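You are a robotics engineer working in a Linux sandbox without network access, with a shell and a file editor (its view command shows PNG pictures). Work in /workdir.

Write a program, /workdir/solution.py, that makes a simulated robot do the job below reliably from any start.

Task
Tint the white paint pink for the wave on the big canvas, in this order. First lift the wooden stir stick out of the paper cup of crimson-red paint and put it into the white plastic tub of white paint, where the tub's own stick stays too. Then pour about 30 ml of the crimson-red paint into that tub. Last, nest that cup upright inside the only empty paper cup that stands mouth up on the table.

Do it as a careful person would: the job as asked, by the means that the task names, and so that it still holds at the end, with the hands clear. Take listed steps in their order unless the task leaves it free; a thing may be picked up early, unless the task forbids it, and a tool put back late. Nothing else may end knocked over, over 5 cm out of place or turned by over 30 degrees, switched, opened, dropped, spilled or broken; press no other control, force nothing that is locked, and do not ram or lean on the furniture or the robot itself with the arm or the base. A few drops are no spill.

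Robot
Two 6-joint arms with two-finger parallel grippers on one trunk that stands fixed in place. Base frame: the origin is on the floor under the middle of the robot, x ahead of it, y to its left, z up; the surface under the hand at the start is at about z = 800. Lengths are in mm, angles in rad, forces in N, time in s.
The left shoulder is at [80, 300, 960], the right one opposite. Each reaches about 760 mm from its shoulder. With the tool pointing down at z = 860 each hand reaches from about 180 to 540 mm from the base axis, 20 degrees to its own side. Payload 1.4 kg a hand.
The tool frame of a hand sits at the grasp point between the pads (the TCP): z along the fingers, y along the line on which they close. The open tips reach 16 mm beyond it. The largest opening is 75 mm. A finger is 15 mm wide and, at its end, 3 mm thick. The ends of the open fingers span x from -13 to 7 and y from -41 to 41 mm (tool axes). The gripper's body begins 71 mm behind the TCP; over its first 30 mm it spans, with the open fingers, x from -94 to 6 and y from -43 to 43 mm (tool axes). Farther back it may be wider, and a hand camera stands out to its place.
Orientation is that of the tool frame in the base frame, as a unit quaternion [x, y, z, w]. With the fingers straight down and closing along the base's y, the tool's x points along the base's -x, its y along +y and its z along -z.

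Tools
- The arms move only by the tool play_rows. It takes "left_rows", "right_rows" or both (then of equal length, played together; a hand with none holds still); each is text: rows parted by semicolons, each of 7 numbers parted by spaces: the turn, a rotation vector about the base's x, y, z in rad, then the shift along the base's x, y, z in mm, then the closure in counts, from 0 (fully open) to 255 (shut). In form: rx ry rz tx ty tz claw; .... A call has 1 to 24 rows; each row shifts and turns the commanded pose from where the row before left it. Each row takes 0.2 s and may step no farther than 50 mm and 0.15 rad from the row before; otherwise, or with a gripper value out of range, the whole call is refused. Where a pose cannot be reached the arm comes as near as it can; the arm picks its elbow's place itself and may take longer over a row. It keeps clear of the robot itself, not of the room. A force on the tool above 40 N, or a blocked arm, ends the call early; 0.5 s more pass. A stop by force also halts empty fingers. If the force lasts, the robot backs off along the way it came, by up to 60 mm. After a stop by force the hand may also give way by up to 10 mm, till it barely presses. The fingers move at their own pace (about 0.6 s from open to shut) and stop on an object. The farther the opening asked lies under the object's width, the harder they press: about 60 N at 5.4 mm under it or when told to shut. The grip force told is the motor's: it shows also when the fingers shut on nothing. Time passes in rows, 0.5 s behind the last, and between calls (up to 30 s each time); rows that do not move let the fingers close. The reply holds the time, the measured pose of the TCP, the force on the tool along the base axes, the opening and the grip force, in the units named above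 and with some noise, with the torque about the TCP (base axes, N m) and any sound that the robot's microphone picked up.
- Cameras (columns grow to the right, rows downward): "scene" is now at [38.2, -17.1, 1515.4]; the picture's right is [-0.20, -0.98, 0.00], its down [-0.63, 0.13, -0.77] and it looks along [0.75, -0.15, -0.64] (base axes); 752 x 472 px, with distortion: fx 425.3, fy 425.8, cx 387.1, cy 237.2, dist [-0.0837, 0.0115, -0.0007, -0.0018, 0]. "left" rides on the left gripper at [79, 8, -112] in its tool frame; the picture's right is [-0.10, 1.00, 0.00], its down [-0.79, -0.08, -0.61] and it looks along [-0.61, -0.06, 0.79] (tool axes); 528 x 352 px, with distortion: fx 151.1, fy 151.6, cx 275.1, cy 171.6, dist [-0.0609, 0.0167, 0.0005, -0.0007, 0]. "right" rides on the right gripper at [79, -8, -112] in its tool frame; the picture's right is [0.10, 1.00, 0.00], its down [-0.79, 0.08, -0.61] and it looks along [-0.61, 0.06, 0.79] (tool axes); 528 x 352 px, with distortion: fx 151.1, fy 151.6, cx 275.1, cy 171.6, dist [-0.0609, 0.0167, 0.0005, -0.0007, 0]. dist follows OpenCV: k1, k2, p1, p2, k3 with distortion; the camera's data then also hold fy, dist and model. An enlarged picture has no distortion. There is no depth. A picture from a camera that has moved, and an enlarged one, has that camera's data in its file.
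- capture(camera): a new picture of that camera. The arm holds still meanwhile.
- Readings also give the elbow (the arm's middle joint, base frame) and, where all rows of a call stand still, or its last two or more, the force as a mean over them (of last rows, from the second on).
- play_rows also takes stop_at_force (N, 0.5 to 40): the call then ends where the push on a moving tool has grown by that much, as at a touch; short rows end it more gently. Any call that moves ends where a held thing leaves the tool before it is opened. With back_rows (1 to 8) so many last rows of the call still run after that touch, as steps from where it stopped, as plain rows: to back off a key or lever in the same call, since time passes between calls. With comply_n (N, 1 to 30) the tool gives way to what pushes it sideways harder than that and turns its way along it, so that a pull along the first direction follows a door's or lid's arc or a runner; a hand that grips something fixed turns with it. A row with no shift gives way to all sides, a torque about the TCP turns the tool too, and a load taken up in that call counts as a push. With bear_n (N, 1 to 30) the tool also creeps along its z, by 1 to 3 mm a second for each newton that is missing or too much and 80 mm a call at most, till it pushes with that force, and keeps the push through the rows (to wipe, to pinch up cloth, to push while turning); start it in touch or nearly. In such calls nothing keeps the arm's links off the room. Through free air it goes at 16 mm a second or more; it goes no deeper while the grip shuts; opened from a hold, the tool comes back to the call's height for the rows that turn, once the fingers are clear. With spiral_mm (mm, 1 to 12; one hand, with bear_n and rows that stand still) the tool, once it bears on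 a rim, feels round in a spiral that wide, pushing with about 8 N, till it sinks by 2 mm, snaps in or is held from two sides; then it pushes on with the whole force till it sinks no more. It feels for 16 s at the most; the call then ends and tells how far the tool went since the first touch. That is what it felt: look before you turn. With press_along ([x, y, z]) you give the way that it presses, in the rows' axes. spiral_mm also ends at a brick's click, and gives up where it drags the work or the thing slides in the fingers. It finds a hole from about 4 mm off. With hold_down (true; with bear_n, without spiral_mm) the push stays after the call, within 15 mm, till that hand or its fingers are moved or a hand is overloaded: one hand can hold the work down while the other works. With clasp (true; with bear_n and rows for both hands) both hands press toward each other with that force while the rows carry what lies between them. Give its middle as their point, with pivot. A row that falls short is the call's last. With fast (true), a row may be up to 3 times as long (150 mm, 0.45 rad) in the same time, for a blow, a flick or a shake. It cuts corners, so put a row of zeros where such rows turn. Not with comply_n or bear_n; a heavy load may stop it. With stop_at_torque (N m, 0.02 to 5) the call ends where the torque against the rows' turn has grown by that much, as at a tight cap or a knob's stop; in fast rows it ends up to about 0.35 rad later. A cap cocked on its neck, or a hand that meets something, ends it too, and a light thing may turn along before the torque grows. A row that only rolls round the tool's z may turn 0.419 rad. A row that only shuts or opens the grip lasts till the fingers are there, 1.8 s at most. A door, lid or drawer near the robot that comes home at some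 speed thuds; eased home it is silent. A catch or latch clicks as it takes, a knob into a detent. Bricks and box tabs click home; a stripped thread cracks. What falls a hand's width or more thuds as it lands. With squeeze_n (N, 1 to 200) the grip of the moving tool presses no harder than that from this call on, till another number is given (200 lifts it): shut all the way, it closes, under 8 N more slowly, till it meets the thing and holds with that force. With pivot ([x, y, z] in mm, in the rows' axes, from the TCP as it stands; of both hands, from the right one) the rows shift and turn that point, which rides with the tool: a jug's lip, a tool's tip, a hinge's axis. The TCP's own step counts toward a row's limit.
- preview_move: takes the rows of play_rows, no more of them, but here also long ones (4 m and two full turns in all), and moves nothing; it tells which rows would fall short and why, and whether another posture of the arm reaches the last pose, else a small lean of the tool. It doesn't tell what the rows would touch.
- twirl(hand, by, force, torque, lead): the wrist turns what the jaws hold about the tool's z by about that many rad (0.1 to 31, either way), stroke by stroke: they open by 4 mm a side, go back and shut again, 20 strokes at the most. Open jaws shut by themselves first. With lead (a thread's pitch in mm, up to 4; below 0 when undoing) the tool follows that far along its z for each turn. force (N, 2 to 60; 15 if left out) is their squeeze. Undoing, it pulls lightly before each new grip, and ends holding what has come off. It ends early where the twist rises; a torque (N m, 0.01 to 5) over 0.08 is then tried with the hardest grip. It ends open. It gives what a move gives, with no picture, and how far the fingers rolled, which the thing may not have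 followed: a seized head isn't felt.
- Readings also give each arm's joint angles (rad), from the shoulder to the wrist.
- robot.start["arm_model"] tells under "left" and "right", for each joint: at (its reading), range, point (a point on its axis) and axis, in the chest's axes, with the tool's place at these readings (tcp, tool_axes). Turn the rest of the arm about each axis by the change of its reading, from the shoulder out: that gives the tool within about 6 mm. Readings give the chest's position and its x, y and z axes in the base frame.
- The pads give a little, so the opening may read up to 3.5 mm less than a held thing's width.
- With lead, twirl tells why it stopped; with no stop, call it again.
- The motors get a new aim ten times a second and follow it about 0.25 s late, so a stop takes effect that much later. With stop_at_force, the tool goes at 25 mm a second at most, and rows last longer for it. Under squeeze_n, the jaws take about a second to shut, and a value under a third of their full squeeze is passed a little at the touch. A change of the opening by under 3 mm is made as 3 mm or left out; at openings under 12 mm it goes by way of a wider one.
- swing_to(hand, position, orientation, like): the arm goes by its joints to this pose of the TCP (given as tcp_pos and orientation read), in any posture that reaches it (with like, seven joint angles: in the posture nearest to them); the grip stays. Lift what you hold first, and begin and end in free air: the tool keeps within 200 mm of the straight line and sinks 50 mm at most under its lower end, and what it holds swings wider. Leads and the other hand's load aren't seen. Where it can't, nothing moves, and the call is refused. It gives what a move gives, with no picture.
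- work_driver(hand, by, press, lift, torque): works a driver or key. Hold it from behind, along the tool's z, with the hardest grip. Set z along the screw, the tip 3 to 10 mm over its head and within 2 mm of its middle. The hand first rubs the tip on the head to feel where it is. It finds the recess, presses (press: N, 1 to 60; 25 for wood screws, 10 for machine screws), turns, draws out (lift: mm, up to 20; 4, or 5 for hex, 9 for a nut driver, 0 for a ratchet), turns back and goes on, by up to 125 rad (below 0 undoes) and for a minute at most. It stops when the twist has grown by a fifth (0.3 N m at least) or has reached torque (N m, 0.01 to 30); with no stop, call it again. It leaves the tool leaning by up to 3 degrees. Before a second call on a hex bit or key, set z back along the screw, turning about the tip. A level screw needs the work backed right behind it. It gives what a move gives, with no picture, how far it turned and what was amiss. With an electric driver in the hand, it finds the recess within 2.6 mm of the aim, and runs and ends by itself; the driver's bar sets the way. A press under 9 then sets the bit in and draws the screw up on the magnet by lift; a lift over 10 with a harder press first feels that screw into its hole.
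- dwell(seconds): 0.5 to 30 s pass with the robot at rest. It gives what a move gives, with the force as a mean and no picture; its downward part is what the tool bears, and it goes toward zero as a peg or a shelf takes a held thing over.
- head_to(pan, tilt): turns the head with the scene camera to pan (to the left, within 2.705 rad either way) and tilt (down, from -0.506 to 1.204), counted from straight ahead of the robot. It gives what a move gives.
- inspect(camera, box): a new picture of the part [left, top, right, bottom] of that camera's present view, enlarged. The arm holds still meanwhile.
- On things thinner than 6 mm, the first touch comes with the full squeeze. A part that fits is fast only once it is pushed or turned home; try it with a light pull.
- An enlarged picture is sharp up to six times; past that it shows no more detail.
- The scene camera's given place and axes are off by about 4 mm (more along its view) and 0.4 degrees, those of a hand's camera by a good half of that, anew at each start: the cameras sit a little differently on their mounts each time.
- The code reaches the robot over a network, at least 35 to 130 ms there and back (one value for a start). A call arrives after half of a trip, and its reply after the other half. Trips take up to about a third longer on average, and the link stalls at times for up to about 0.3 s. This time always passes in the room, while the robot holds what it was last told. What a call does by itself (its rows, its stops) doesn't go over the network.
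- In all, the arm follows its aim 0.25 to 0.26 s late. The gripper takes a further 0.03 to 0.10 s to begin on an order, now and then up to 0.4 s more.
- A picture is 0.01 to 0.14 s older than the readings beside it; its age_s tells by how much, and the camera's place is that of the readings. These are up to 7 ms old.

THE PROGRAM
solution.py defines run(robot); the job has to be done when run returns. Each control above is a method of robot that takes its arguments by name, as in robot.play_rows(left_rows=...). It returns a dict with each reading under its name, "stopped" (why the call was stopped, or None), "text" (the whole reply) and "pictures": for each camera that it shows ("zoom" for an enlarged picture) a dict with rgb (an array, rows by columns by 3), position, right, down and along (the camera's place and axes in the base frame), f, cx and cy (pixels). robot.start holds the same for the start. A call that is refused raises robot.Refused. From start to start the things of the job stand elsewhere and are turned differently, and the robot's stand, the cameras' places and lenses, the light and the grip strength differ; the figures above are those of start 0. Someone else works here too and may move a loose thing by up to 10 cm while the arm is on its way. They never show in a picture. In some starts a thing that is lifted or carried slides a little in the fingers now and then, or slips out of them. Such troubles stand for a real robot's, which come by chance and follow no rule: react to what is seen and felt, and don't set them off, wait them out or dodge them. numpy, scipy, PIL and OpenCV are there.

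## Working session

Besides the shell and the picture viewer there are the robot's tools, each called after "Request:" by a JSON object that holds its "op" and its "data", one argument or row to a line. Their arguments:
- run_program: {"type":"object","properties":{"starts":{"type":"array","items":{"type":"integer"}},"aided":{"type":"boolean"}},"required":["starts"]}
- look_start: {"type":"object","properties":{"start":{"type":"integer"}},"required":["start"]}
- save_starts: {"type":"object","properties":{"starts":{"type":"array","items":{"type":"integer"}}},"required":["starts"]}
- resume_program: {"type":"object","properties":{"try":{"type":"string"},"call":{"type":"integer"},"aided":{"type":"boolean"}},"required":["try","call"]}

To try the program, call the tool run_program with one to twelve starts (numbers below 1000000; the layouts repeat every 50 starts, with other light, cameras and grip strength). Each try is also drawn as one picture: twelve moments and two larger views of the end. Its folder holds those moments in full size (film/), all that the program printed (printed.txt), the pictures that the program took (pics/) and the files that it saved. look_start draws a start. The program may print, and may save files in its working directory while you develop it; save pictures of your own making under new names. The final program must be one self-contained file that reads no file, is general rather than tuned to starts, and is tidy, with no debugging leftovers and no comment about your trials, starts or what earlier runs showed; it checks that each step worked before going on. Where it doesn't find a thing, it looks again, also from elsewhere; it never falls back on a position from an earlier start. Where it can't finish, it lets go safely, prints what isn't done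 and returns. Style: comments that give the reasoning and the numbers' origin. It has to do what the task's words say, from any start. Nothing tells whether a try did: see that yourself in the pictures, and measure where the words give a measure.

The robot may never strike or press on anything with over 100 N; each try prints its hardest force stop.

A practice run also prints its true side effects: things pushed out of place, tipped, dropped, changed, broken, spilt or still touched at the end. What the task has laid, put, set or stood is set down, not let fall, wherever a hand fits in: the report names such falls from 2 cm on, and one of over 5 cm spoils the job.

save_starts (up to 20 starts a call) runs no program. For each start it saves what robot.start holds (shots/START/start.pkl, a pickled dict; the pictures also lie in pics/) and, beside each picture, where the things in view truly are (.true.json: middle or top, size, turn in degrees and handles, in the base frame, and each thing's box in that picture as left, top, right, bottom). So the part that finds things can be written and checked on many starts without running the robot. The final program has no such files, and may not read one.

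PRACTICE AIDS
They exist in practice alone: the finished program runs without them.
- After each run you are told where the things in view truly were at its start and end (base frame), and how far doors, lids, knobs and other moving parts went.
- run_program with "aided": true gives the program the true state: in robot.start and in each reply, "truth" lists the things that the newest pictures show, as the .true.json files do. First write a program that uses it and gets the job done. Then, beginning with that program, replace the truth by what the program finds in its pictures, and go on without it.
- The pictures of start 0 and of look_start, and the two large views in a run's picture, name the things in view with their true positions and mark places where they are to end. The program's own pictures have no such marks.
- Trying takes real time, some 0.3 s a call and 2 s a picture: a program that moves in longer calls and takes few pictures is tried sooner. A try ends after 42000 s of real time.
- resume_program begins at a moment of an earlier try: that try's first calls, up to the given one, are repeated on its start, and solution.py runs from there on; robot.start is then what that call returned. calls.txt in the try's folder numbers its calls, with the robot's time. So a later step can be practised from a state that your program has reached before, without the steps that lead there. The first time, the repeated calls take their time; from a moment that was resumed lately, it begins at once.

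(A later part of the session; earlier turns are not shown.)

```bash
cd /workdir; cat dev/f_job.py
```

```text
# ---------------------------------------------------------------- the job

WANTED_ML = 30.0
POUR_HEAD = rad(6.7)    # the paint is thick: the cup has to lean so much farther than for water
ML_PER_MM = 8.25        # in the tub; its width gives 7.7, and the cup's sinking level 8.8
RUNNING_HIGH = 1.12     # a rise read while the paint runs, over the same rise read at rest


class Job:
    """The three steps. Each can be begun anew after a Trouble, whatever the hands hold by then."""

    def __init__(self, robot):
        self.robot = robot
        self.arms = [Arm(robot, "left"), Arm(robot, "right")]
        self.room, self.head = None, None
        self.fresh = False                          # whether the room is still as last surveyed
        self.leeway = 27.0                          # mm; see sight
        self.tub_wood, self.stick_set = None, False
        self.origin = None                          # where the cup was last taken
        self.paint = self.white = None              # the cup's ml and the tub's level before the pour
        self.poured, self.tipped = 0.0, False

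    @property
    def holder(self):
        return next((arm for arm in self.arms if arm.load), None)

    def park(self, arm):
        """Out to the arm's own side, where it hides nothing from the head camera."""
        way = 1 if arm.side == "left" else -1
        place, azimuth = np.array([320.0, 430 * way, TABLE + 240]), rad(10 * way)
        if np.linalg.norm(arm.read[0] - place) > 60:
            cup = arm.load and arm.load.kind == "cup"
            arm.travel((place, arm.load.hand(place, azimuth)[1] if cup else tool_axes(azimuth, rad(45))))

    def survey(self, *kinds):
        """Finds those things, with the head turned other ways if one of them does not show."""
        if self.holder and self.holder.load.kind == "cup":
            kinds = [kind for kind in kinds if kind != "red"]
        for head in (self.head or (0.0, 0.8), (0.3, 0.7), (-0.3, 0.95), (0.0, 0.6)):
            if self.fresh and all(self.room.find(kind) for kind in kinds):
                return
            for arm in self.arms:
                self.park(arm)
            if head != self.head:
                self.robot.head_to(pan=head[0], tilt=head[1])
                self.head = head
            self.room, self.fresh = Room(self.robot, self.room and self.room.canvas), True
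        for kind in kinds:
            if not self.room.find(kind):
                raise Trouble(named(kind) + " was not found")

    def sight(self, arm, pot, within=15, needed=True):
        """Sets the arm's readings right by its own camera's view of a pot, so many mm off at most."""
        middle, radius = pot.ball()
        arm.rest()
        view = arm.look(middle, 0.85 * radius + within, self.room.standing(pot))
        base, axis, seen = pot.fit(view, pot.base, search=within, lean=within / 600)
        if seen < 0.55 or axis @ UP < 0.98:
            if needed:
                raise Trouble(named(pot.kind) + " is not where it was")
            return
        # Readings and head camera are up to 25 mm apart across the table. More is a pot that was
        # moved, unless it is still so after a new survey.
        if np.linalg.norm((arm.offset + misplaced(arm.pose[0], base, axis, pot.base))[:2]) > self.leeway:
            self.leeway += 8
            raise Trouble(named(pot.kind) + " was moved")
        arm.correct(base, axis, pot.base)

    def arrive(self, arm, pose, pot):
        """Goes to a first view of a pot. If someone has moved it, its neighbours are not where planned."""
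        arm.travel(arm.viewpoint(pose, pot, self.room.standing(pot)))
        self.room.confirm(pot)
        self.sight(arm, pot, 45)

    def choose(self, plan):
        """The arm that does best by plan(arm), and its plan."""
        (cost, choice), arm = min(((plan(arm), arm) for arm in self.arms), key=lambda option: option[0][0])
        if cost == np.inf:
            raise Trouble("no arm has a clear way")
        return arm, choice

    def check_load(self, arm):
        """Measures anew how the thing sits in the fingers; it may have slid, or be gone."""
        foot, axis = arm.load.place(arm.pose)
        closing, kind = arm.pose[1][:, 1], arm.load.kind
        if kind == "cup":
            foot, axis, seen = fit_held_cup(arm.look(foot + 40 * axis, 62), foot, axis, closing, arm.width)
        else:
            view, top = arm.look(foot + 70 * axis, 100), foot + STICK_L * axis
            swings = [turn(rad(angle) * closing) @ axis for angle in (0, -10, 10, -20, 20, -30, 30)]
            foot, top, seen = max((fit_stick(view, top - STICK_L * up, top, closing, STICK_L, 8.0, 0.1)
                                   for up in swings), key=lambda fit: fit[2])
            axis = unit(top - foot)
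        if seen < 0.4:
            raise Trouble("the %s does not show in the fingers" % kind)
        arm.load = Load(kind, arm.pose, foot, axis)

    def let_go(self, arm, opening):
        """Opens the fingers and draws them back from whatever stands between them."""
        self.fresh = False
        arm.open(opening)
        if arm.pose[0][2] < OVERHEAD:
            arm.go(shifted(arm.pose, -45 * arm.pose[1][:, 2] + 15 * UP), pace=12)

    def back_off(self):
        """After a Trouble: empty hands draw back, and a cup that is still held comes upright."""
        self.fresh = False
        for arm in self.arms:
            if arm.load:
                arm.shut()
            if not arm.load or arm.width < arm.load.narrowest:
                self.let_go(arm, arm.opening)
            elif arm.load.kind == "cup":
                foot, axis = arm.load.place(arm.pose)
                if axis @ UP < np.cos(rad(25)):
                    arm.go(arm.raised(turned(arm.pose, turn_onto(axis, UP), foot), 0), pace=15)

    def attempt(self, step, tries=5):
        """Runs a step till it works; tells whether it did."""
        for again in range(tries):
            try:
                if again:
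                    self.back_off()
                step()
                return True
            except Exception as trouble:            # whatever it is, the hands must not be left full
                print("Setback:", trouble)
        return False

    def prepare(self):
        for arm in self.arms:
            self.park(arm)
            arm.calibrate()

    def put_down(self):
        """Frees the hands when the job can't be finished."""
        self.back_off()
        self.survey()
        arm = self.holder
        if arm and arm.load.kind == "cup":
            self.check_load(arm)
            self.set_cup_down(arm)
        elif arm:
            self.survey("red")
            self.stand_stick(arm, self.room.find("red"))
        for arm in self.arms:
            self.park(arm)

    # ------------------------------------------------------------ the stick

    def take_stick(self):
        cup = self.room.find("red")
        arm, goal = self.choose(lambda arm: plan_stick_grasp(arm, self.room, cup))
        arm.open(STICK_OPENING)
        self.arrive(arm, lead_in(goal)[0], cup)
        goal = plan_stick_grasp(arm, self.room, cup)[1] or goal
        foot, top = stick_ends(cup.base, cup.leans[0], cup.rest)
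        for stages in (slice(0, 2), slice(2, 4), slice(4, 5)):
            arm.reach(*lead_in(goal)[stages], pace=20)
            self.sight(arm, cup)
            foot, top, seen = fit_stick(arm.look(top - 25 * unit(top - foot), 48), foot, top,
                                        heading(cup.leans[0] + np.pi / 2), 55, 3.0, 0.03)
            if seen < 0.5:
                raise Trouble("the stick does not show")
            goal = top - STICK_GRIP * unit(top - foot), goal[1]
        arm.reach(goal, within=2.5, pace=10)
        arm.grasp("stick", foot, unit(top - foot))
        # Half way between straight up and along itself, the foot comes out through the cup's middle.
        arm.go(shifted(arm.pose, 100 * unit(UP + unit(top - foot))), pace=12)

    def lower_on_tips(self, arm, way):
        """The joints are soft: told to go 5 mm too deep, the tips just bear on the table."""
        arm.reach(way[-2], within=2.0)
        arm.go(shifted(way[-1], -10 * UP), pace=6)

    def pick_up_stick(self, foot, top):
        """Takes a fallen stick. If that hold is unfit for the tub, the stick is only laid down handier."""
        arm, (grip, axes, fit) = self.choose(lambda arm: plan_stick_pickup(arm, self.room, foot, top))
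        down = unit(foot - top)
        onward = fit or plan_stick_turn(arm, self.room, grip, axes, down)
        if not onward:
            raise Trouble("no room to turn the stick round")
        arm.open(TABLE_OPENING)
        arm.travel(on_tips(top + grip * down, axes)[0])
        for stage, within in ((0, 40), (1, 15)):
            view = arm.view_from(arm.pose)
            self.sight(arm, max(self.room.pots, key=lambda pot: pot.share_shown(view)), within, needed=False)
            arm.reach(on_tips(top + grip * down, axes)[stage], pace=20)
        for stage in (1, 2):
            arm.reach(on_tips(top + grip * unit(foot - top), axes)[stage])
            arm.rest()
            foot, top, seen = fit_lying_stick(arm.look((foot + top) / 2, 90), foot, top, 8.0)
            if seen < 0.4:
                raise Trouble("the fallen stick does not show")
        way = on_tips(top + grip * unit(foot - top), axes)
        self.lower_on_tips(arm, way)
        arm.grasp("stick", foot, unit(top - foot))
        arm.go(way[0], pace=12)
        if not fit:
            arm.travel(onward[0])
            self.lower_on_tips(arm, onward)
            self.let_go(arm, TABLE_OPENING)
            self.survey("red", "tub")

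    def stand_stick(self, arm, pot):
        self.check_load(arm)
        way = plan_stick_set(arm, self.room, pot)[1]
        if not way:
            raise Trouble("no clear way into " + named(pot.kind))
        self.arrive(arm, way[0], pot)
        self.check_load(arm)
        way = plan_stick_set(arm, self.room, pot)[1] or way
        arm.travel(way[0])
        arm.reach(way[0], pace=20)
        arm.reach(*way[1:3])
        self.sight(arm, pot)
        arm.reach(*way[3:], tries=1, pace=10)
        if arm.width < arm.load.narrowest:
            raise Trouble("the stick has left the fingers")
        self.stick_set = True
        self.let_go(arm, 30)

    def move_stick(self):
        self.survey("red", "tub")
        self.tub_wood = self.tub_wood or self.room.find("tub").wood
        if not self.holder and self.room.find("red").leans:
            self.take_stick()
        for _ in range(2):
            if not self.holder and (ends := self.room.fallen_stick()) is not None:
                self.pick_up_stick(*ends)
        if self.holder:
            self.stand_stick(self.holder, self.room.find("tub"))
        self.survey("red", "tub")
        # Two sticks show twice the wood of one, unless one hides the other. That is taken to be so
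        # only if the hand has let the stick go on the tub's bottom, from where it can't fall out.
        least = (0.9 if self.stick_set else 1.2) * self.tub_wood
        if self.room.find("red").leans or self.room.find("tub").wood < least:
            raise Trouble("the stick is not in the tub")

    # ------------------------------------------------------------ the cup

    def take_cup(self):
        cup = self.room.find("red")
        styles = grasp_styles(self.arms, self.room)[0]
        arm, way = self.choose(lambda arm: plan_cup_grasp(arm, self.room, cup.base, styles[arm]))
        arm.open(75)
        self.arrive(arm, way[0], cup)
        way = plan_cup_grasp(arm, self.room, cup.base, grasp_styles(self.arms, self.room)[0][arm])[1]
        if not way:
            raise Trouble("the cup is out of this arm's reach")
        arm.go(way[0])
        for pose in way[1:-1]:
            arm.reach(pose, within=2.5)
            self.sight(arm, cup)
        arm.grasp("cup", cup.base, UP)
        self.room.pots.remove(cup)
        self.origin = cup.base
        arm.go(way[-1], way[1], way[0], pace=10)

    def set_cup_down(self, arm):
        goal = plan_set_down(arm, self.arms, self.room, self.origin)[1]
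        if not goal:
            raise Trouble("no bare spot for the cup")
        arm.travel(goal)
        arm.reach(shifted(goal, 25 * UP), within=2.5, pace=20)
        # The joints are soft: told to go 4 mm too deep, the hand only rests the cup on the table.
        arm.go(shifted(goal, -4 * UP), pace=5)
        self.let_go(arm, 75)

    def fetch_cup(self, to_pour):
        """Ends with the cup in a hand. It is set down and taken anew if the hold is bad for what is to come."""
        for again in range(6):
            if not self.holder:
                self.survey("red", "tub", "empty")
                self.take_cup()
            arm = self.holder
            self.check_load(arm)
            nests = again > 1 or plan_nest(arm, self.room, arm.load)[0] < grasp_styles(self.arms, self.room)[1]
            if nests and not (to_pour and arm.load.by_rim):
                return arm
            self.set_cup_down(arm)
        raise Trouble("the cup keeps sliding")

    def tip(self, arm):
        """Tilts the cup over the tub, lets what is still wanted run out and rights the cup.

        Nothing is poured if the cup has slid too far; the answer tells whether it was.
        """
        tub, dry = self.room.find("tub"), tilt_leaving(self.paint - self.poured) - rad(5)
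        steepest = tilt_leaving(self.paint - WANTED_ML) + POUR_HEAD + rad(6)
        plan = plan_pour(arm, self.room, steepest)[1]
        if not plan:
            raise Trouble("no clear way to pour")

        def pose(tilt):
            return pour_pose(arm.load, tub, *plan, tilt)

        def poses(begin, end):
            return [pose(tilt) for tilt in np.linspace(begin, end, 9)[1:]]

        arm.travel(pose(0.0))
        self.room.confirm(tub)
        self.check_load(arm)
        if arm.load.by_rim:
            return False
        plan = plan_pour(arm, self.room, steepest)[1] or plan
        # Only the rolled hand's camera shows the tub below it; till then the cup stays higher.
        arm.reach(*(arm.raised(p, p[0][2] + 18) for p in poses(0, dry)), tries=1, pace=20)
        self.sight(arm, tub, 35)
        arm.reach(pose(dry), pace=10)
        self.sight(arm, tub)
        self.check_load(arm)
        if arm.slack(poses(dry, steepest)).min() < -3:
            raise Trouble("the cup has swung too far to pour so")
        firm = not arm.load.by_rim
        if firm:
            self.tipped = True
            arm.go(*poses(self.meter(arm, tub, pose, dry + rad(7), steepest), dry), pace=25)
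            arm.rest(1.5)
        arm.go(*(arm.raised(p, 0) for p in poses(dry, 0)), pace=20)
        return firm

    def meter(self, arm, tub, pose, tilt, steepest):
        """Watches the tub's level rise, about once a second, and gives the tilt at which it is enough.

        The gain that is seen is good to 3 ml, the one reckoned from the tilt to 5. The latter only
        ever ends the pour sooner, since too little can be topped up. The cup is tilted on only
        while the paint runs too slowly, and the less is missing, the slower it should run.
        """
        left, wanted = self.paint - self.poured, WANTED_ML - self.poured
        base, levels, gains = tub.base, [], [0.0, 0.0]
        arm.go(pose(tilt), pace=14)
        for _ in range(45):
            view = arm.look(tub.base + 85 * UP, 78)
            foot, axis, seen = fit_round(view, tub_outline, base, UP, 30.0, 0.02, (4, 3, 2, 1.5, 1.5))
            base = foot + TUB_H * (axis - UP)
            if seen < 0.4 or np.linalg.norm(base - tub.base) > 15:
                raise Trouble("the tub is not under the cup")
            level = crease(view, foot, axis, levels[-1] if levels else tub.level)
            reckoned = left - cup_holds(tilt - POUR_HEAD)
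            if level and (levels or len(gains) < 4):
                levels.append(level)                # no paint runs yet at the first three looks
                gains.append((level - np.median(levels[:3])) * ML_PER_MM / RUNNING_HIGH)
            else:
                gains.append(max(reckoned, gains[-1]))
            missing = wanted - max(gains[-1], (2 * gains[-1] + reckoned) / 3)
            rate = (gains[-1] - gains[-3]) / 2
            if missing < rate / 2:                  # that much runs on while the cup comes back
                break
            if rate < 0.5 + missing / 7 and tilt < steepest:
                tilt += rad(1.2)
                arm.go(pose(tilt))
            else:
                arm.rest(0.5)
        return tilt

    def measure(self, arm):
        """The tub's gain, seen with the hand over the empty cup, where it goes next, or else parked."""
        tub, azimuth = self.room.find("tub"), plan_nest(arm, self.room, arm.load)[1]
        if azimuth is not None:
            empty = self.room.find("empty")
            first = nest_way(arm, arm.load, empty.base, azimuth)[0][0]
            arm.travel(arm.viewpoint(first, empty, self.room.standing(empty)))
        view, base, seen = self.room.zoom(tub)
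        if seen > 0.75:
            tub.level = tub_level(view, base)
        else:
            self.fresh = False
            self.survey("tub", "empty")

    def pour(self):
        """Pours, has the head camera measure the tub's gain anew, and tops it up if need be."""
        self.survey("red", "tub", "empty")
        if not self.tipped and not self.holder:
            self.paint, self.white = cup_holds(0, self.room.find("red").level), self.room.find("tub").level
        for _ in range(7):
            self.poured = max(self.room.find("tub").level - self.white, 0) * ML_PER_MM * self.tipped
            if self.poured > WANTED_ML - 4:
                return
            arm = self.fetch_cup(to_pour=True)
            if self.tip(arm):
                self.measure(arm)
        raise Trouble("too little paint came out")

    def lower_into(self, arm, empty):
        def azimuth():
            best = plan_nest(arm, self.room, arm.load)[1]
            if best is None:
                raise Trouble("the empty cup is out of this hold's reach")
            return best

        self.arrive(arm, nest_way(arm, arm.load, empty.base, azimuth())[0][0], empty)
        self.check_load(arm)
        # Each sight shifts the reach's end a little, so the way is worked out anew after it.
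        way = partial(nest_way, arm, arm.load, empty.base, azimuth())
        for stage in range(3):
            arm.reach(way()[0][stage], height=0.35, pace=10)
            self.sight(arm, empty, 15 if stage else 25, needed=stage > 0)
        arm.reach(way()[0][-1], within=4.5, tries=2, height=0.6, pace=6)
        arm.rest()
        self.let_go(arm, 75)

    def nest(self):
        self.survey()
        if not self.room.find("nested red"):
            self.survey("red", "empty")
            arm = self.fetch_cup(to_pour=False)
            self.lower_into(arm, self.room.find("empty"))
            self.survey("nested red")


def run(robot):
    job = Job(robot)
    steps = [(job.move_stick, "the stick is not in the tub"), (job.pour, "the paint is not poured"),
             (job.nest, "the cup is not nested")]
    job.attempt(job.prepare)
    while steps and job.attempt(steps[0][0]):
        steps.pop(0)
    if steps:
        job.attempt(job.put_down, 3)
        print("Not done:", "; ".join(what for _, what in steps))
    elif job.poured > 1.4 * WANTED_ML:
        print("Not done as asked: about %.0f ml were poured." % job.poured)
    else:
        print("Done: about %.0f ml poured." % job.poured)
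```

```bash
cd /workdir; cat dev/a_geom.py dev/b_vision.py
```

```text
"""Tints the white paint pink: the stick into the tub, 30 ml of red after it, the cup into the empty one.

The head camera finds the things. The arms' readings are several mm and degrees off, so near each
thing the hand's own camera sets them right. The pour is metered by the paint's rise in the tub.
Lengths are in mm and angles in rad; a pose is a pair of a position and a matrix of axes.
"""
from functools import lru_cache, partial
from itertools import product

import cv2
import numpy as np
from scipy.ndimage import gaussian_filter1d, map_coordinates, maximum_filter1d
from scipy.spatial.transform import Rotation

rad = np.radians
UP = np.array([0.0, 0.0, 1.0])

# Sizes of the things in mm, measured in enlarged pictures.
TABLE = 800.0
CUP_H, CUP_R0, CUP_FLARE = 78.0, 25.4, 0.125    # wall radius = CUP_R0 + CUP_FLARE * height
CUP_FLOOR = 4.5
CUP_WIDTH = 70.0                                # between the fingers, before it gives
CUP_BAND = (15.6, 60.1)                         # heights of the teal band's edges
CUP_BEAD = (35.6, 76.3)                         # radius and height of the rolled rim's middle
NESTED = 29.0                                   # how far one cup stands out of another
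TUB_H, TUB_R0, TUB_FLARE = 108.0, 44.0, 0.098
TUB_BEAD = (57.3, 106.0)
STICK_L, STICK_W = 150.0, 15.0
# A stick at rest has its foot in the pot's far corner and lies on the rim: the foot's place along
# its lean, the foot's height, the slope and the length that shows bare from any side.
STICK_IN_CUP, STICK_IN_TUB = (-22.0, 5.6, rad(55), 55.0), (-39.7, 4.4, rad(49), 32.0)
# A finger's inner and outer outline as its camera sees them, in tool axes at the full opening.
FINGER_EDGES = (((-11.2, 37.5, 10), (-38.5, 37.5, -30), 1), ((6, 41.1, 12), (6, 42.9, 2), -1))
CANVAS_SIZE = (487.0, 615.0)                    # as seen from the head, with its near side
CANVAS_TOP = TABLE + 108.0                      # a 30 mm frame on upturned cups
OVERHEAD = TABLE + 142.0                        # the sticks' tops, at 130, are the tallest things
CLUTTER_TOP = TABLE + 32.0                      # the airbrush, the tallest thing that lies flat

MAP_STEP = 3.0                                  # the table as a map: cell (i, j) lies at MAP[i, j]
MAP = np.stack(np.broadcast_arrays(np.arange(150, 1300, MAP_STEP)[:, None], np.arange(-900, 700, MAP_STEP), 0.0), -1)


class Trouble(Exception):
    """A step did not work as planned."""


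# ---------------------------------------------------------------- geometry

def unit(v):
    v = np.asarray(v, float)
    return v / np.linalg.norm(v, axis=-1, keepdims=True)


def turn(vector):
    return Rotation.from_rotvec(vector).as_matrix()


def turn_vector(matrix):
    return Rotation.from_matrix(matrix).as_rotvec()


def turn_onto(a, b):
    """The least turn that takes direction a to direction b."""
    axis = np.cross(a, b)
    sine = np.linalg.norm(axis)
    return turn(axis / max(sine, 1e-12) * np.arctan2(sine, np.dot(a, b)))


def heading(angle):
    angle = np.asarray(angle, float)
    return np.stack([np.cos(angle), np.sin(angle), 0 * angle], -1)


def bearing(v):
    return np.arctan2(v[..., 1], v[..., 0])


def tool_axes(azimuth, pitch):
    """Fingers toward azimuth, dipped by pitch, closing level, the camera below them."""
    z = heading(azimuth) * np.cos(pitch) - UP * np.sin(pitch)
    y = heading(azimuth + np.pi / 2)
    return np.column_stack([np.cross(y, z), y, z])


def tilting(azimuth, angle):
    """The turn that leans an upright thing's top toward azimuth."""
    return turn(angle * heading(azimuth + np.pi / 2))


def between(a, b, fractions):
    """Poses (position, axes) on the straight way from pose a to pose b."""
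    v = turn_vector(b[1] @ a[1].T)
    return [(a[0] + t * (b[0] - a[0]), turn(t * v) @ a[1]) for t in fractions]


def shifted(pose, by):
    return pose[0] + by, pose[1]


def turned(pose, matrix, pivot):
    return pivot + matrix @ (pose[0] - pivot), matrix @ pose[1]


def to_rectangle(points, middle, azimuth, size):
    """How far points lie beside a level rectangle; negative inside it."""
    along, across = ((points - middle) @ heading(azimuth + more) for more in (0, np.pi / 2))
    return np.maximum(np.abs(along) - size[0] / 2, np.abs(across) - size[1] / 2)


def project(view, points):
    d = np.asarray(points, float) - view["position"]
    depth = np.maximum(d @ view["along"], 1e-3)
    x, y = d @ view["right"] / depth, d @ view["down"] / depth
    if "dist" in view:
        k1, k2, p1, p2, k3 = view["dist"]
        r2 = np.minimum(x * x + y * y, 6.0)     # the lens formula holds only inside the picture
        s = 1 + r2 * (k1 + r2 * (k2 + r2 * k3))
        x, y = (x * s + 2 * p1 * x * y + p2 * (r2 + 2 * x * x),
                y * s + 2 * p2 * x * y + p1 * (r2 + 2 * y * y))
    return np.stack([view["cx"] + view["f"] * x, view["cy"] + view.get("fy", view["f"]) * y], -1)


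def rays(view, pixels):
    pixels = np.asarray(pixels, float)
    lens = np.array([[view["f"], 0, view["cx"]], [0, view.get("fy", view["f"]), view["cy"]], [0, 0, 1]])
    xy = cv2.undistortPoints(pixels.reshape(-1, 1, 2), lens, np.asarray(view.get("dist", np.zeros(5)), float))
    xy = xy.reshape(pixels.shape)
    return unit(view["along"] + xy[..., :1] * view["right"] + xy[..., 1:] * view["down"])


def on_level(view, pixels, z):
    d = rays(view, pixels)
    return view["position"] + d * ((z - view["position"][2]) / d[..., 2:])


def on_table(view, foot):
    """A pot's fitted foot is some mm off along the view; the table's height sets that right."""
    return on_level(view, project(view, foot + 50 * UP), TABLE + 50) - 50 * UP


class Kinematics:
    """Closed-form joint angles of one arm: a swivel, three parallel hinges, wrist yaw and roll."""

    def __init__(self, start, side):
        model = start["arm_model"][side]
        point = np.array(model["point"]) + start["chest position"]
        tcp = np.array(model["tcp"]) + start["chest position"]
        x, _, z = np.array(model["tool_axes"])
        self.swivel = point[0]
        self.shoulder = np.array([np.linalg.norm((point[1] - point[0])[:2]), point[1][2]])
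        self.upper = np.linalg.norm(point[3] - point[1])
        self.fore = np.linalg.norm(point[4] - point[3])
        # The last two axes cross in the wrist's middle.
        self.wrist = np.array([(point[6] - tcp) @ x, 0.0, (point[5] - tcp) @ z])
        self.link = (point[5] - point[4]) @ z
        fore = point[4] - point[3]
        self.crook = model["at"][1] + model["at"][3] - np.arctan2(np.hypot(*fore[:2]), fore[2])
        self.limits = np.array(model["range"])[[1, 3, 4, 5, 6]]

    def solve(self, poses):
        """Joint angles (pose, joint), and how far the arm could still stretch in mm."""
        p, axes = np.array([q[0] for q in poses]), np.array([q[1] for q in poses])
        w = p + axes @ self.wrist - self.swivel * [1, 1, 0]
        out = heading(bearing(w))
        across = np.cross(UP, out)
        z = axes[:, :, 2]
        dip = np.arctan2((z * out).sum(1), z[:, 2]) % (2 * np.pi)
        yaw = np.arcsin(np.clip((z * across).sum(1), -1, 1))
        flat = unit(across - z * (z * across).sum(1, keepdims=True))
        roll = np.arctan2((flat * axes[:, :, 0]).sum(1), (flat * axes[:, :, 1]).sum(1))
        r = np.hypot(w[:, 0], w[:, 1]) - self.shoulder[0] - self.link * np.sin(dip)
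        h = w[:, 2] - self.shoulder[1] - self.link * np.cos(dip)
        span, a, b = np.hypot(r, h), self.upper, self.fore
        bend = np.arccos(np.clip((span ** 2 - a * a - b * b) / (2 * a * b), -1, 1))
        lean = np.arctan2(r, h) - np.arctan2(b * np.sin(bend), a + b * np.cos(bend))
        elbow = bend + self.crook
        return np.stack([bearing(w), lean, elbow, dip - lean - elbow, np.pi / 2 + yaw, roll], 1), a + b - span

    def slack(self, poses):
        """How far each pose lies inside the arm's range in mm; 0.1 rad to a joint's end counts as 20."""
        q, stretch = self.solve(poses)
        room = np.minimum(q[:, 1:] - self.limits[:, 0], self.limits[:, 1] - q[:, 1:]).min(1)
        return np.minimum(stretch, 200 * room)

    def place(self, q):
        """The pose for six joint angles as solve counts them."""
        out, across = heading(q[0]), heading(q[0] + np.pi / 2)
        dip = q[1] + q[2] + q[3]
        w = self.swivel * [1, 1, 0] + self.shoulder[0] * out + self.shoulder[1] * UP
        for length, angle in ((self.upper, q[1]), (self.fore, q[1] + q[2] - self.crook), (self.link, dip)):
            w = w + length * (np.sin(angle) * out + np.cos(angle) * UP)
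        z = np.sin(dip) * out + np.cos(dip) * UP
        axes = np.column_stack([np.cross(across, z), across, z])
        axes = axes @ turn([np.pi / 2 - q[4], 0, 0]) @ turn([0, 0, q[5]])
        return w - axes @ self.wrist, axes


# ---------------------------------------------------------------- seeing

LEAST_SHOWN = 0.3       # of an outline; a cup's rim alone is a third of it


def channel(view, name):
    """A colour measure of the picture, made once. Ratios don't depend on the light's strength."""
    if "planes" not in view:
        rgb = cv2.GaussianBlur(view["rgb"].astype(np.float32), (0, 0), 0.8)
        # Table, walls and cups are grey or white: what tint they show is the camera's cast.
        pixels = rgb[::4, ::4].reshape(-1, 3)
        grey = pixels[(np.ptp(pixels, axis=1) < 0.3 * pixels.max(1)) & (pixels.max(1) > 50)]
        cast = np.median(grey / grey.mean(1, keepdims=True), 0) if len(grey) > 200 else 1
        view["planes"] = (rgb / cast).transpose(2, 0, 1)
    if name not in view:
        r, g, b = view["planes"]
        total = r + g + b + 30
        view[name] = {"teal": lambda: (g + b - 2 * r) / total,
                      "red": lambda: 2 * (r - np.maximum(g, b)) / total,
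                      "violet": lambda: (b - g) / total,
                      "pink": lambda: (r - g) / total,
                      "wood": lambda: (np.minimum(r, 1.35 * g) + np.minimum(g, r) - 2 * b) / total,
                      "colour": lambda: np.ptp(view["planes"], axis=0) / total,
                      "red light": lambda: np.log(r + 10),
                      "green light": lambda: np.log(g + 10),
                      "light": lambda: np.log(total)}[name]()
    return view[name]


def sample(image, pixels):
    pixels = np.asarray(pixels)
    return map_coordinates(image, [pixels[..., 1], pixels[..., 0]], order=1, cval=np.nan)


def shows(view, points):
    """Which points lie in the picture, and behind none of the things that the view lists as screens."""
    pixels = project(view, points)
    shown = ((pixels >= 3) & (pixels < np.array(view["rgb"].shape[1::-1]) - 3)).all(-1)
    lines = view["position"] + np.linspace(0.1, 0.95, 25)[:, None, None] * (points - view["position"])
    for distance in view.get("screens", ()):
        shown &= distance(lines).min(0) > 0
    return shown


def ring(base, axis, radius, height, angles, toward):
    """Points on a round thing; angle 0 faces the point `toward`."""
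    e1 = unit((toward - base) - axis * np.dot(toward - base, axis))
    radius, height, angles = (a[..., None] for a in np.broadcast_arrays(radius, height, angles))
    return base + height * axis + radius * (np.cos(angles) * e1 + np.sin(angles) * np.cross(axis, e1))


def side_angle(base, axis, r0, flare, eye):
    """Where a cone's outline lies, counted round it from the side that faces the eye."""
    height = np.dot(eye - base, axis)
    away = np.linalg.norm(eye - base - height * axis)
    return np.arccos(np.clip((r0 + flare * height) / away, -0.95, 0.95))


def cup_radius(height):
    return CUP_R0 + CUP_FLARE * np.asarray(height)


def tub_radius(height):
    return TUB_R0 + TUB_FLARE * np.asarray(height)


def fit_edges(view, outline, guess, sigma, reaches):
    """Draws a model onto the picture's edges.

    outline(params) gives curves as (points, direction across the curve, channel, kind, least
    strength); kind is "fall" (the channel drops along that direction), "step" (it changes either
    way) or a bright ridge's half width in mm. Each pass looks `reach` mm to both sides of each
    curve and solves for the params, which sigma ties loosely to the guess. Returns them and the
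    share of the model's points in view that lie on an edge; that is 0 if too few are in view.
    """
    guess, sigma = np.asarray(guess, float), np.asarray(sigma, float)
    params = guess.copy()
    for reach in reaches:
        curves = outline(params)
        found, normals, strong, scales = [], [], [], []
        for points, across, name, kind, least in curves:
            pixels = project(view, points)
            scale = view["f"] / max(np.mean((points - view["position"]) @ view["along"]), 20.0)
            n = unit(np.gradient(pixels, axis=0)[:, ::-1] * [1, -1] + 1e-9)
            n *= np.sign(((project(view, points + across) - pixels) * n).sum(1, keepdims=True) + 1e-9)
            offsets = np.linspace(-1, 1, 61) * max(reach * scale, 1.5)

            def at(more):
                return sample(channel(view, name), pixels[:, None] + (offsets + more)[:, None] * n[:, None])

            if kind not in ("fall", "step"):
                half = max(kind * scale, 1.5)
                response = at(0) + 0.5 * (at(half / 3) + at(-half / 3)) - at(half) - at(-half)
                response = response / 2
            else:
                half = max(0.7 * scale, 1.2)
                response = at(-half) - at(half)
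                response = np.abs(response) if kind == "step" else response
            response = np.nan_to_num(response)
            best = (response * (1 - 0.3 * np.linspace(-1, 1, 61) ** 2)).argmax(1)
            found.append(pixels + offsets[best][:, None] * n)
            normals.append(n)
            strong.append((response[np.arange(len(best)), best] > least) & shows(view, points))
            scales.append(np.full(len(best), scale))
        found, normals, strong, scales = (np.concatenate(a) for a in (found, normals, strong, scales))

        def misses(q):
            pixels = project(view, np.concatenate([c[0] for c in outline(q)]))
            return ((pixels - found) * normals).sum(1) / scales

        slope = np.stack([(misses(params + d) - misses(params)) / d.sum()
                          for d in np.diag(np.minimum(sigma, 1.0) * 0.01)], 1)
        noise = np.maximum(reach / 6, 0.4 / scales)
        miss, step = misses(params), np.zeros(len(params))
        for widen in (6, 4, 2.5, 1.5, 1, 1):
            weight = strong / (1 + ((miss + slope @ step) / (noise * widen)) ** 2) ** 2 / noise ** 2
            step = np.linalg.solve(slope.T @ (slope * weight[:, None]) + np.diag(sigma ** -2.0),
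                                   (guess - params) / sigma ** 2 - slope.T @ (weight * miss))
        params = params + step
    hits = strong & (np.abs(misses(params)) < np.maximum(0.7, 1.0 / scales))
    shown = shows(view, np.concatenate([c[0] for c in outline(params)]))
    return params, hits[shown].mean() if shown.mean() > LEAST_SHOWN else 0.0
< truncated lines 320-383 >
...cup_outline(*pose) + [cup_rim(*pose)] * from_above


def misplaced(eye, seen, seen_axis, base):
    """How far a camera is from where it is thought to be, if it sees so what stands upright at base."""
    return base + turn_onto(seen_axis, UP) @ (eye - seen) - eye


def fit_cup(view, base, search=25.0, lean=0.2):
    """The standing cup near base, seen by a camera that is up to `search` mm off.

    Where its band is partly hidden, a wide search runs to a neighbour's, so narrower ones are tried too.
    """
    eye = view["position"]
    guesses = [best_place(view, lambda feet: band_score(view, feet), base, part * search)[0] for part in (1.4, 0.7)]
    fits = [fit_round(view, standing_cup_outline(eye, base, UP), guess, UP, 30.0, lean, (8, 6, 4, 3, 2, 1.5, 1.5))
            for guess in guesses + [base]]
    return max(((foot, axis, seen * (np.linalg.norm(misplaced(eye, foot, axis, base)) < search + 15))
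                for foot, axis, seen in fits), key=lambda fit: fit[2])


def fit_held_cup(view, base, axis, closing, width):
    """The cup between the fingers, which flatten it to their width along the line of closing."""
    def outline(eye, base, axis):
        arc = np.linspace(-0.85, 0.85, 30) * side_angle(base, axis, CUP_R0, CUP_FLARE, eye)
        foot = ring(base, axis, CUP_R0, 0.0, arc, eye), -axis, "light", "step", 0.05
        y = unit(closing - axis * (closing @ axis))
        return [(points - np.outer((points - base) @ y, y) * max(1 - width / CUP_WIDTH, 0), *rest)
                for points, *rest in cup_outline(eye, base, axis) + [foot]]

    base = best_place(view, lambda feet: band_score(view, feet, axis), base, 15.0)[0]
    return fit_round(view, outline, base, axis, 15.0, 0.3, (10, 8, 6, 4, 3, 2, 1.5, 1.5))


def tub_outline(eye, base, axis):
    rim = ring(base, axis, *TUB_BEAD, np.linspace(0, 2 * np.pi, 80, endpoint=False), eye)
    side, heights = side_angle(base, axis, TUB_R0, TUB_FLARE, eye), np.linspace(10, 68, 20)
    foot = ring(base, axis, tub_radius(1.0), 2.0, np.linspace(-0.85, 0.85, 30) * side, eye)
    curves = [(rim, unit(rim - base - TUB_BEAD[1] * axis), "light", 3.2, 0.03), (foot, -axis, "light", "fall", 0.04)]
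    for angle in (side, -side):
        points = ring(base, axis, tub_radius(heights), heights, angle, eye)
        curves.append((points, unit(points - base - heights[:, None] * axis), "light", "fall", 0.04))
    return curves


def tub_score(view, feet):
    """For each place of the tub's foot: how well its bright rim and body show there."""
    middle, scores = feet.mean(0), []
    for points, across, _, kind, _ in tub_outline(view["position"], middle, UP):
        def light(by):
            return sample(channel(view, "light"), project(view, feet[:, None] + (points + by * across - middle)[::2]))

        contrast = light(-4) - light(4) if kind == "fall" else light(0) - np.maximum(light(-6), light(6))
        scores.append(np.clip(np.nan_to_num(contrast) / 0.15, -0.3, 1).mean(1))
    return np.average(scores, 0, weights=[3, 1, 1, 1])


def fit_tub(view, base, search=25.0, lean=0.2):
    base = best_place(view, lambda feet: tub_score(view, feet), base, search)[0]
    return fit_round(view, tub_outline, base, UP, 30.0, lean, (8, 6, 4, 3, 2, 1.5, 1.5))


def far_wall(view, name, base, radius, heights, spread, axis=UP):
    """A channel's values (height, angle) on the inside of the wall that faces the camera."""
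    heights, angles = np.asarray(heights, float)[:, None], np.pi + np.linspace(-spread, spread, 61)
    points = ring(base, axis, radius(heights) - 0.5, heights, angles, view["position"])
    return sample(channel(view, name), project(view, points))


def cup_level(view, base):
    """The height at which the red paint meets the far wall: the sharpest rise of green.

    The stain above it fades slowly, and the median along the wall passes over glints and sticks.
    """
    heights = np.arange(20, 72, 0.1)
    green = np.nanmedian(far_wall(view, "green light", base, cup_radius, heights, 0.55), 1)
    return heights[(gaussian_filter1d(green, 4, order=1) - gaussian_filter1d(green, 25, order=1)).argmax()]


def tub_level(view, base):
    """The paint's height in the tub: where pink ends or, while it is white, the dark crease at its edge."""
    heights = np.arange(50, 80, 0.1)
    pink, light = (np.nanmedian(far_wall(view, name, base, tub_radius, heights, 0.9), 1) for name in ("pink", "light"))
    if pink[:50].mean() - pink[-50:].mean() > 0.015:
        return heights[gaussian_filter1d(pink, 8, order=1).argmin()]
    return heights[gaussian_filter1d(light, 12, order=2).argmax()]


def crease(view, base, axis, near):
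    """The height of that crease, near an earlier one, or None. In red light the tint doesn't shift it."""
    heights = near + np.arange(-5, 6, 0.1)
    red = np.nanmedian(far_wall(view, "red light", base, tub_radius, heights, 0.6, axis), 1)
    darkness = gaussian_filter1d(red, 12, order=2)[30:-30]
    return heights[30 + darkness.argmax()] if darkness.max() > 3e-4 else None       # it measures 5 to 9e-4


def content(view, base):
    """What a standing cup holds: "red", "empty" or "other", from its far wall as deep as the near rim lets it show."""
    def wall(name, heights):
        return np.nanmedian(far_wall(view, name, base, cup_radius, heights, 0.35))

    sight = view["position"] - base - CUP_H * UP
    deep = max(CUP_H + 5 - 2 * CUP_BEAD[0] * 0.9 * sight[2] / np.hypot(*sight[:2]), 29) + np.array([0, 3, 6])
    if max(wall("red", [height]) for height in range(20, 36, 3)) > 0.45:
        return "red"
    clean = wall("colour", deep) < 0.08 and wall("light", deep) > wall("light", [66, 69, 72]) - 0.6
    return "empty" if clean else "other"


def inner_cup(view, base):
    """The foot of a second cup that is seated upright in the one at base, or None."""
    inner, axis, seen = fit_round(view, lambda *pose: [cup_rim(*pose), cup_outline(*pose)[0]],
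                                  base + NESTED * UP, UP, 3.0, 0.05, (6, 4, 3, 2, 1.5))
    seated = np.linalg.norm(inner - base - NESTED * UP) < 8 and axis @ UP > np.cos(rad(8))
    return inner if seen > 0.7 and seated else None


def stick_ends(base, lean, rest):
    """Foot and top of a stick that rests across a pot, leaning toward the azimuth `lean`."""
    out, height, slope, _ = rest
    foot = base + out * heading(lean) + height * UP
    return foot, foot + STICK_L * (heading(lean) * np.cos(slope) + UP * np.sin(slope))


def stick_leans(view, base, rest):
    """The azimuths, the clearest first, toward which a stick's bare top stands out of a pot."""
    leans = rad(np.arange(0, 360, 2.0))
    foot, top = stick_ends(base, leans, rest)
    along, sight = unit(top - foot), unit(view["position"] - top)
    aside = unit(np.cross(along, sight))

    def wood(down, by):
        points = top[:, None] - np.multiply.outer(down, along).transpose(1, 0, 2) + by * aside[:, None]
        return np.nan_to_num(sample(channel(view, "wood"), project(view, points)))

    down = np.linspace(4, rest[3], 12)
    near = np.max([wood(down, by) for by in (-1.5, 0, 1.5)], 0)
    # Both halves of the bare part have to show, or it is a stick that stands behind the pot.
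    score = (near - np.maximum(wood(down, -12), wood(down, 12)).clip(0)).reshape(-1, 2, 6).mean(2).min(1)
    score -= 0.5 * wood(np.array([-6.0, -10.0]), 0).clip(0).mean(1)
    # A stick that points at the camera is a mere patch. Wood measures 0.33, a paint-lit wall 0.1.
    head_on = (along * sight).sum(1) > np.cos(rad(16))
    score = gaussian_filter1d(np.maximum(score, (near.clip(0).mean(1) - 0.1) * head_on), 2, mode="wrap")
    peaks = np.flatnonzero((score == maximum_filter1d(score, 17, mode="wrap")) & (score > 0.07))
    return list(leans[peaks[np.argsort(-score[peaks])]])


def wood_area(view, base):
    """The square mm of bare wood that show over the tub's mouth."""
    steps = np.arange(-80, 81.0)
    grid = np.stack(np.meshgrid(steps, steps, [TUB_H]), -1).reshape(-1, 3)
    wood = sample(channel(view, "wood"), project(view, base + grid[np.hypot(grid[:, 0], grid[:, 1]) < 80]))
    return np.sum(np.nan_to_num(wood) > 0.15)


def fit_stick(view, foot, top, edge, bare, place, lean):
    """A stick seen from its face; `bare` mm of it show from the top down, and its red foot if all.

    Returns its foot, its top and the share of its outline that was seen.
    """
    along = unit(top - foot)
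    face = np.cross(along, edge)

    def ends(q):
        up = unit(along + q[3] * edge + q[4] * face)
        return top + q[:3] - STICK_L * up, top + q[:3]

    def outline(q):
        low, high = ends(q)
        up, arc = unit(high - low), np.linspace(-1.0, 1.0, 12)[:, None]
        parts = [(high, up, np.linspace(8, min(bare, 85), 24), "wood")]
        parts += [(low, -up, np.linspace(8, 32, 12), "red")] * (bare >= STICK_L)
        curves = []
        for end, out, lengths, name in parts:
            curves += [(end - lengths[:, None] * out + way * STICK_W / 2 * edge, way * edge, name, "fall", 0.05)
                       for way in (1, -1)]
            round_end = end + 5.5 * (np.cos(arc) - 1) * out + STICK_W / 2 * np.sin(arc) * edge
            curves.append((round_end, out, name, "fall", 0.05))
        return curves

    q, seen = fit_edges(view, outline, np.zeros(5), np.r_[np.full(3, place), lean, lean], (14, 10, 7, 5, 3, 2, 1.5))
    return (*ends(q), seen)


def finger_shift(view, hand):
    """How far the open fingers appear from their place, in tool axes, and the share seen of them."""
    t = np.linspace(0, 1, 20)[:, None]

    def outline(q):
        return [(hand[0] + (q + (a + t * np.subtract(b, a)) * [1, way, 1]) @ hand[1].T,
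                 way * inward * hand[1][:, 1], "light", "fall", 0.2)
                for a, b, inward in FINGER_EDGES for way in (1, -1)]

    return fit_edges(view, outline, np.zeros(3), [2, 2, 2], (5, 4, 3, 2, 1.5))


def top_view(view, name, z):
    """A channel of the picture laid flat on the level z, as a map of the table."""
    return sample(channel(view, name), project(view, MAP + z * UP))


def cup_guesses(view):
    """Feet of possible cups: each teal patch of the picture, tried as a cup's band."""
    stats, middles = cv2.connectedComponentsWithStats((channel(view, "teal") > 0.17).astype(np.uint8))[2:]
    found = []
    for (_, _, wide, high, area), middle in zip(stats[1:], middles[1:]):
        if area < 25 or max(wide, high) > 90:
            continue
        near = on_level(view, middle, TABLE + 38)
        foot = near + 24 * heading(bearing(near - view["position"])) - 38 * UP
        if 200 < foot[0] < 1100 and abs(foot[1]) < 700:
            steps = np.arange(-36, 37, 4.0)
            feet = foot + np.stack(np.meshgrid(steps, steps, [0.0]), -1).reshape(-1, 3)
            scores = band_score(view, feet)
            found.append((scores.max(), feet[scores.argmax()]))
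    guesses = []
    for score, foot in sorted(found, key=lambda f: -f[0]):
        if score > 0.35 and all(np.linalg.norm(foot - other) > 50 for other in guesses):
            guesses.append(foot)
    return guesses


def tub_guess(view):
    """The foot under the best bright ring of the tub's size at the height of its rim."""
    light = np.nan_to_num(top_view(view, "light", TABLE + TUB_BEAD[1])).astype(np.float32)
    score = 0
    for way in heading(np.linspace(0, 2 * np.pi, 32, endpoint=False)):
        inner, rim, outer = (cv2.warpAffine(light, np.c_[np.eye(2), -r * way[1::-1]], light.shape[::-1])
                             for r in (TUB_BEAD[0] + np.array([-6.5, 0, 6.5])) / MAP_STEP)
        score = score + np.clip(rim - np.maximum(inner, outer), -0.05, 0.12)
    return MAP.reshape(-1, 3)[score.argmax()] + TABLE * UP


def find_canvas(view):
    """Middle and azimuth of the rectangle with the best edges round the most violet on a pale ground."""
    light = cv2.GaussianBlur(top_view(view, "light", CANVAS_TOP).astype(np.float32), (0, 0), 1.5)
    edges = np.clip(np.nan_to_num(np.hypot(*np.gradient(light))) / 0.03, 0, 1)[::2, ::2]
    violet = np.nan_to_num(top_view(view, "violet", CANVAS_TOP)) > 0.08
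    dark = np.nan_to_num(light - np.nanpercentile(light, 90)) < -0.75
    face = np.where(violet, 2, -1 * dark).astype(np.float32)[::2, ::2]
    offsets, best = MAP[:262:2, :262:2] - MAP[130, 130], []
    for azimuth in rad(np.arange(-90, 90, 2)):
        aside = to_rectangle(offsets, 0, azimuth, CANVAS_SIZE)
        score = sum(cv2.filter2D(image, -1, mask / mask.sum(), borderType=cv2.BORDER_CONSTANT)
                    for image, mask in ((edges, np.abs(aside) < 6), (face, aside < 0)))
        best.append((score.max(), MAP[::2, ::2].reshape(-1, 3)[score.argmax()], azimuth))
    return max(best, key=lambda b: b[0])[1:]


def lying_stick_guess(view):
    """Foot and top of the best narrow strip on the table that is red at one end and bare wood at the other."""
    wood, red = (np.nan_to_num(top_view(view, name, TABLE)).clip(0, 0.3).astype(np.float32) for name in ("wood", "red"))
    offsets, best = MAP[:61, :61] - MAP[30, 30], []
    for azimuth in rad(np.arange(0, 360, 4)):
        scores = []
        for image, middle, length in ((wood, -32, 86), (red, 55, 40)):
            aside = to_rectangle(offsets, middle * heading(azimuth), azimuth, (length, STICK_W))
            on, beside = aside < -1, (aside > 3) & (aside < 12)
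            scores.append(cv2.filter2D(image, -1, on / on.sum() - beside / beside.sum()))
        score = np.minimum(*scores) + 0.2 * np.maximum(*scores)
        best.append((score.max(), MAP.reshape(-1, 3)[score.argmax()] + TABLE * UP, STICK_L / 2 * heading(azimuth)))
    _, middle, half = max(best, key=lambda b: b[0])
    return middle + half, middle - half


def fit_lying_stick(view, foot, top, place):
    return fit_stick(view, foot, top, unit(np.cross(UP, top - foot)), STICK_L, place, 0.05)


def clutter_map(view, near):
    """For each cell of the map, the way in mm to the nearest one that is not bare table top.

    Tools, hoses and the floor are less than half as bright as the top round the point `near`.
    """
    light = top_view(view, "light", (TABLE + CLUTTER_TOP) / 2 - 6)
    table = np.nanpercentile(light[np.linalg.norm((MAP - near)[..., :2], axis=-1) < 200], 60)
    bare = np.nan_to_num(light - table, nan=-1) > -0.75
    return cv2.distanceTransform(bare.astype(np.uint8), cv2.DIST_L2, 5) * MAP_STEP


def enlarge(robot, camera, view, point, radius):
    """A new, enlarged picture of the ball round a point; view tells where that camera is."""
    look = unit(point - view["position"])
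    rim = project(view, ring(point, look, radius, 0.0, np.linspace(0, 2 * np.pi, 12), point + view["down"]))
    size = np.array(view["rgb"].shape[1::-1])
    low, high = np.clip(rim.min(0), 0, size - 24), np.clip(rim.max(0), 24, size)
    box = [int(v) for v in (*np.minimum(low, high - 24), *np.maximum(high, low + 24))]
    return dict(robot.inspect(camera=camera, box=box)["pictures"]["zoom"])
```

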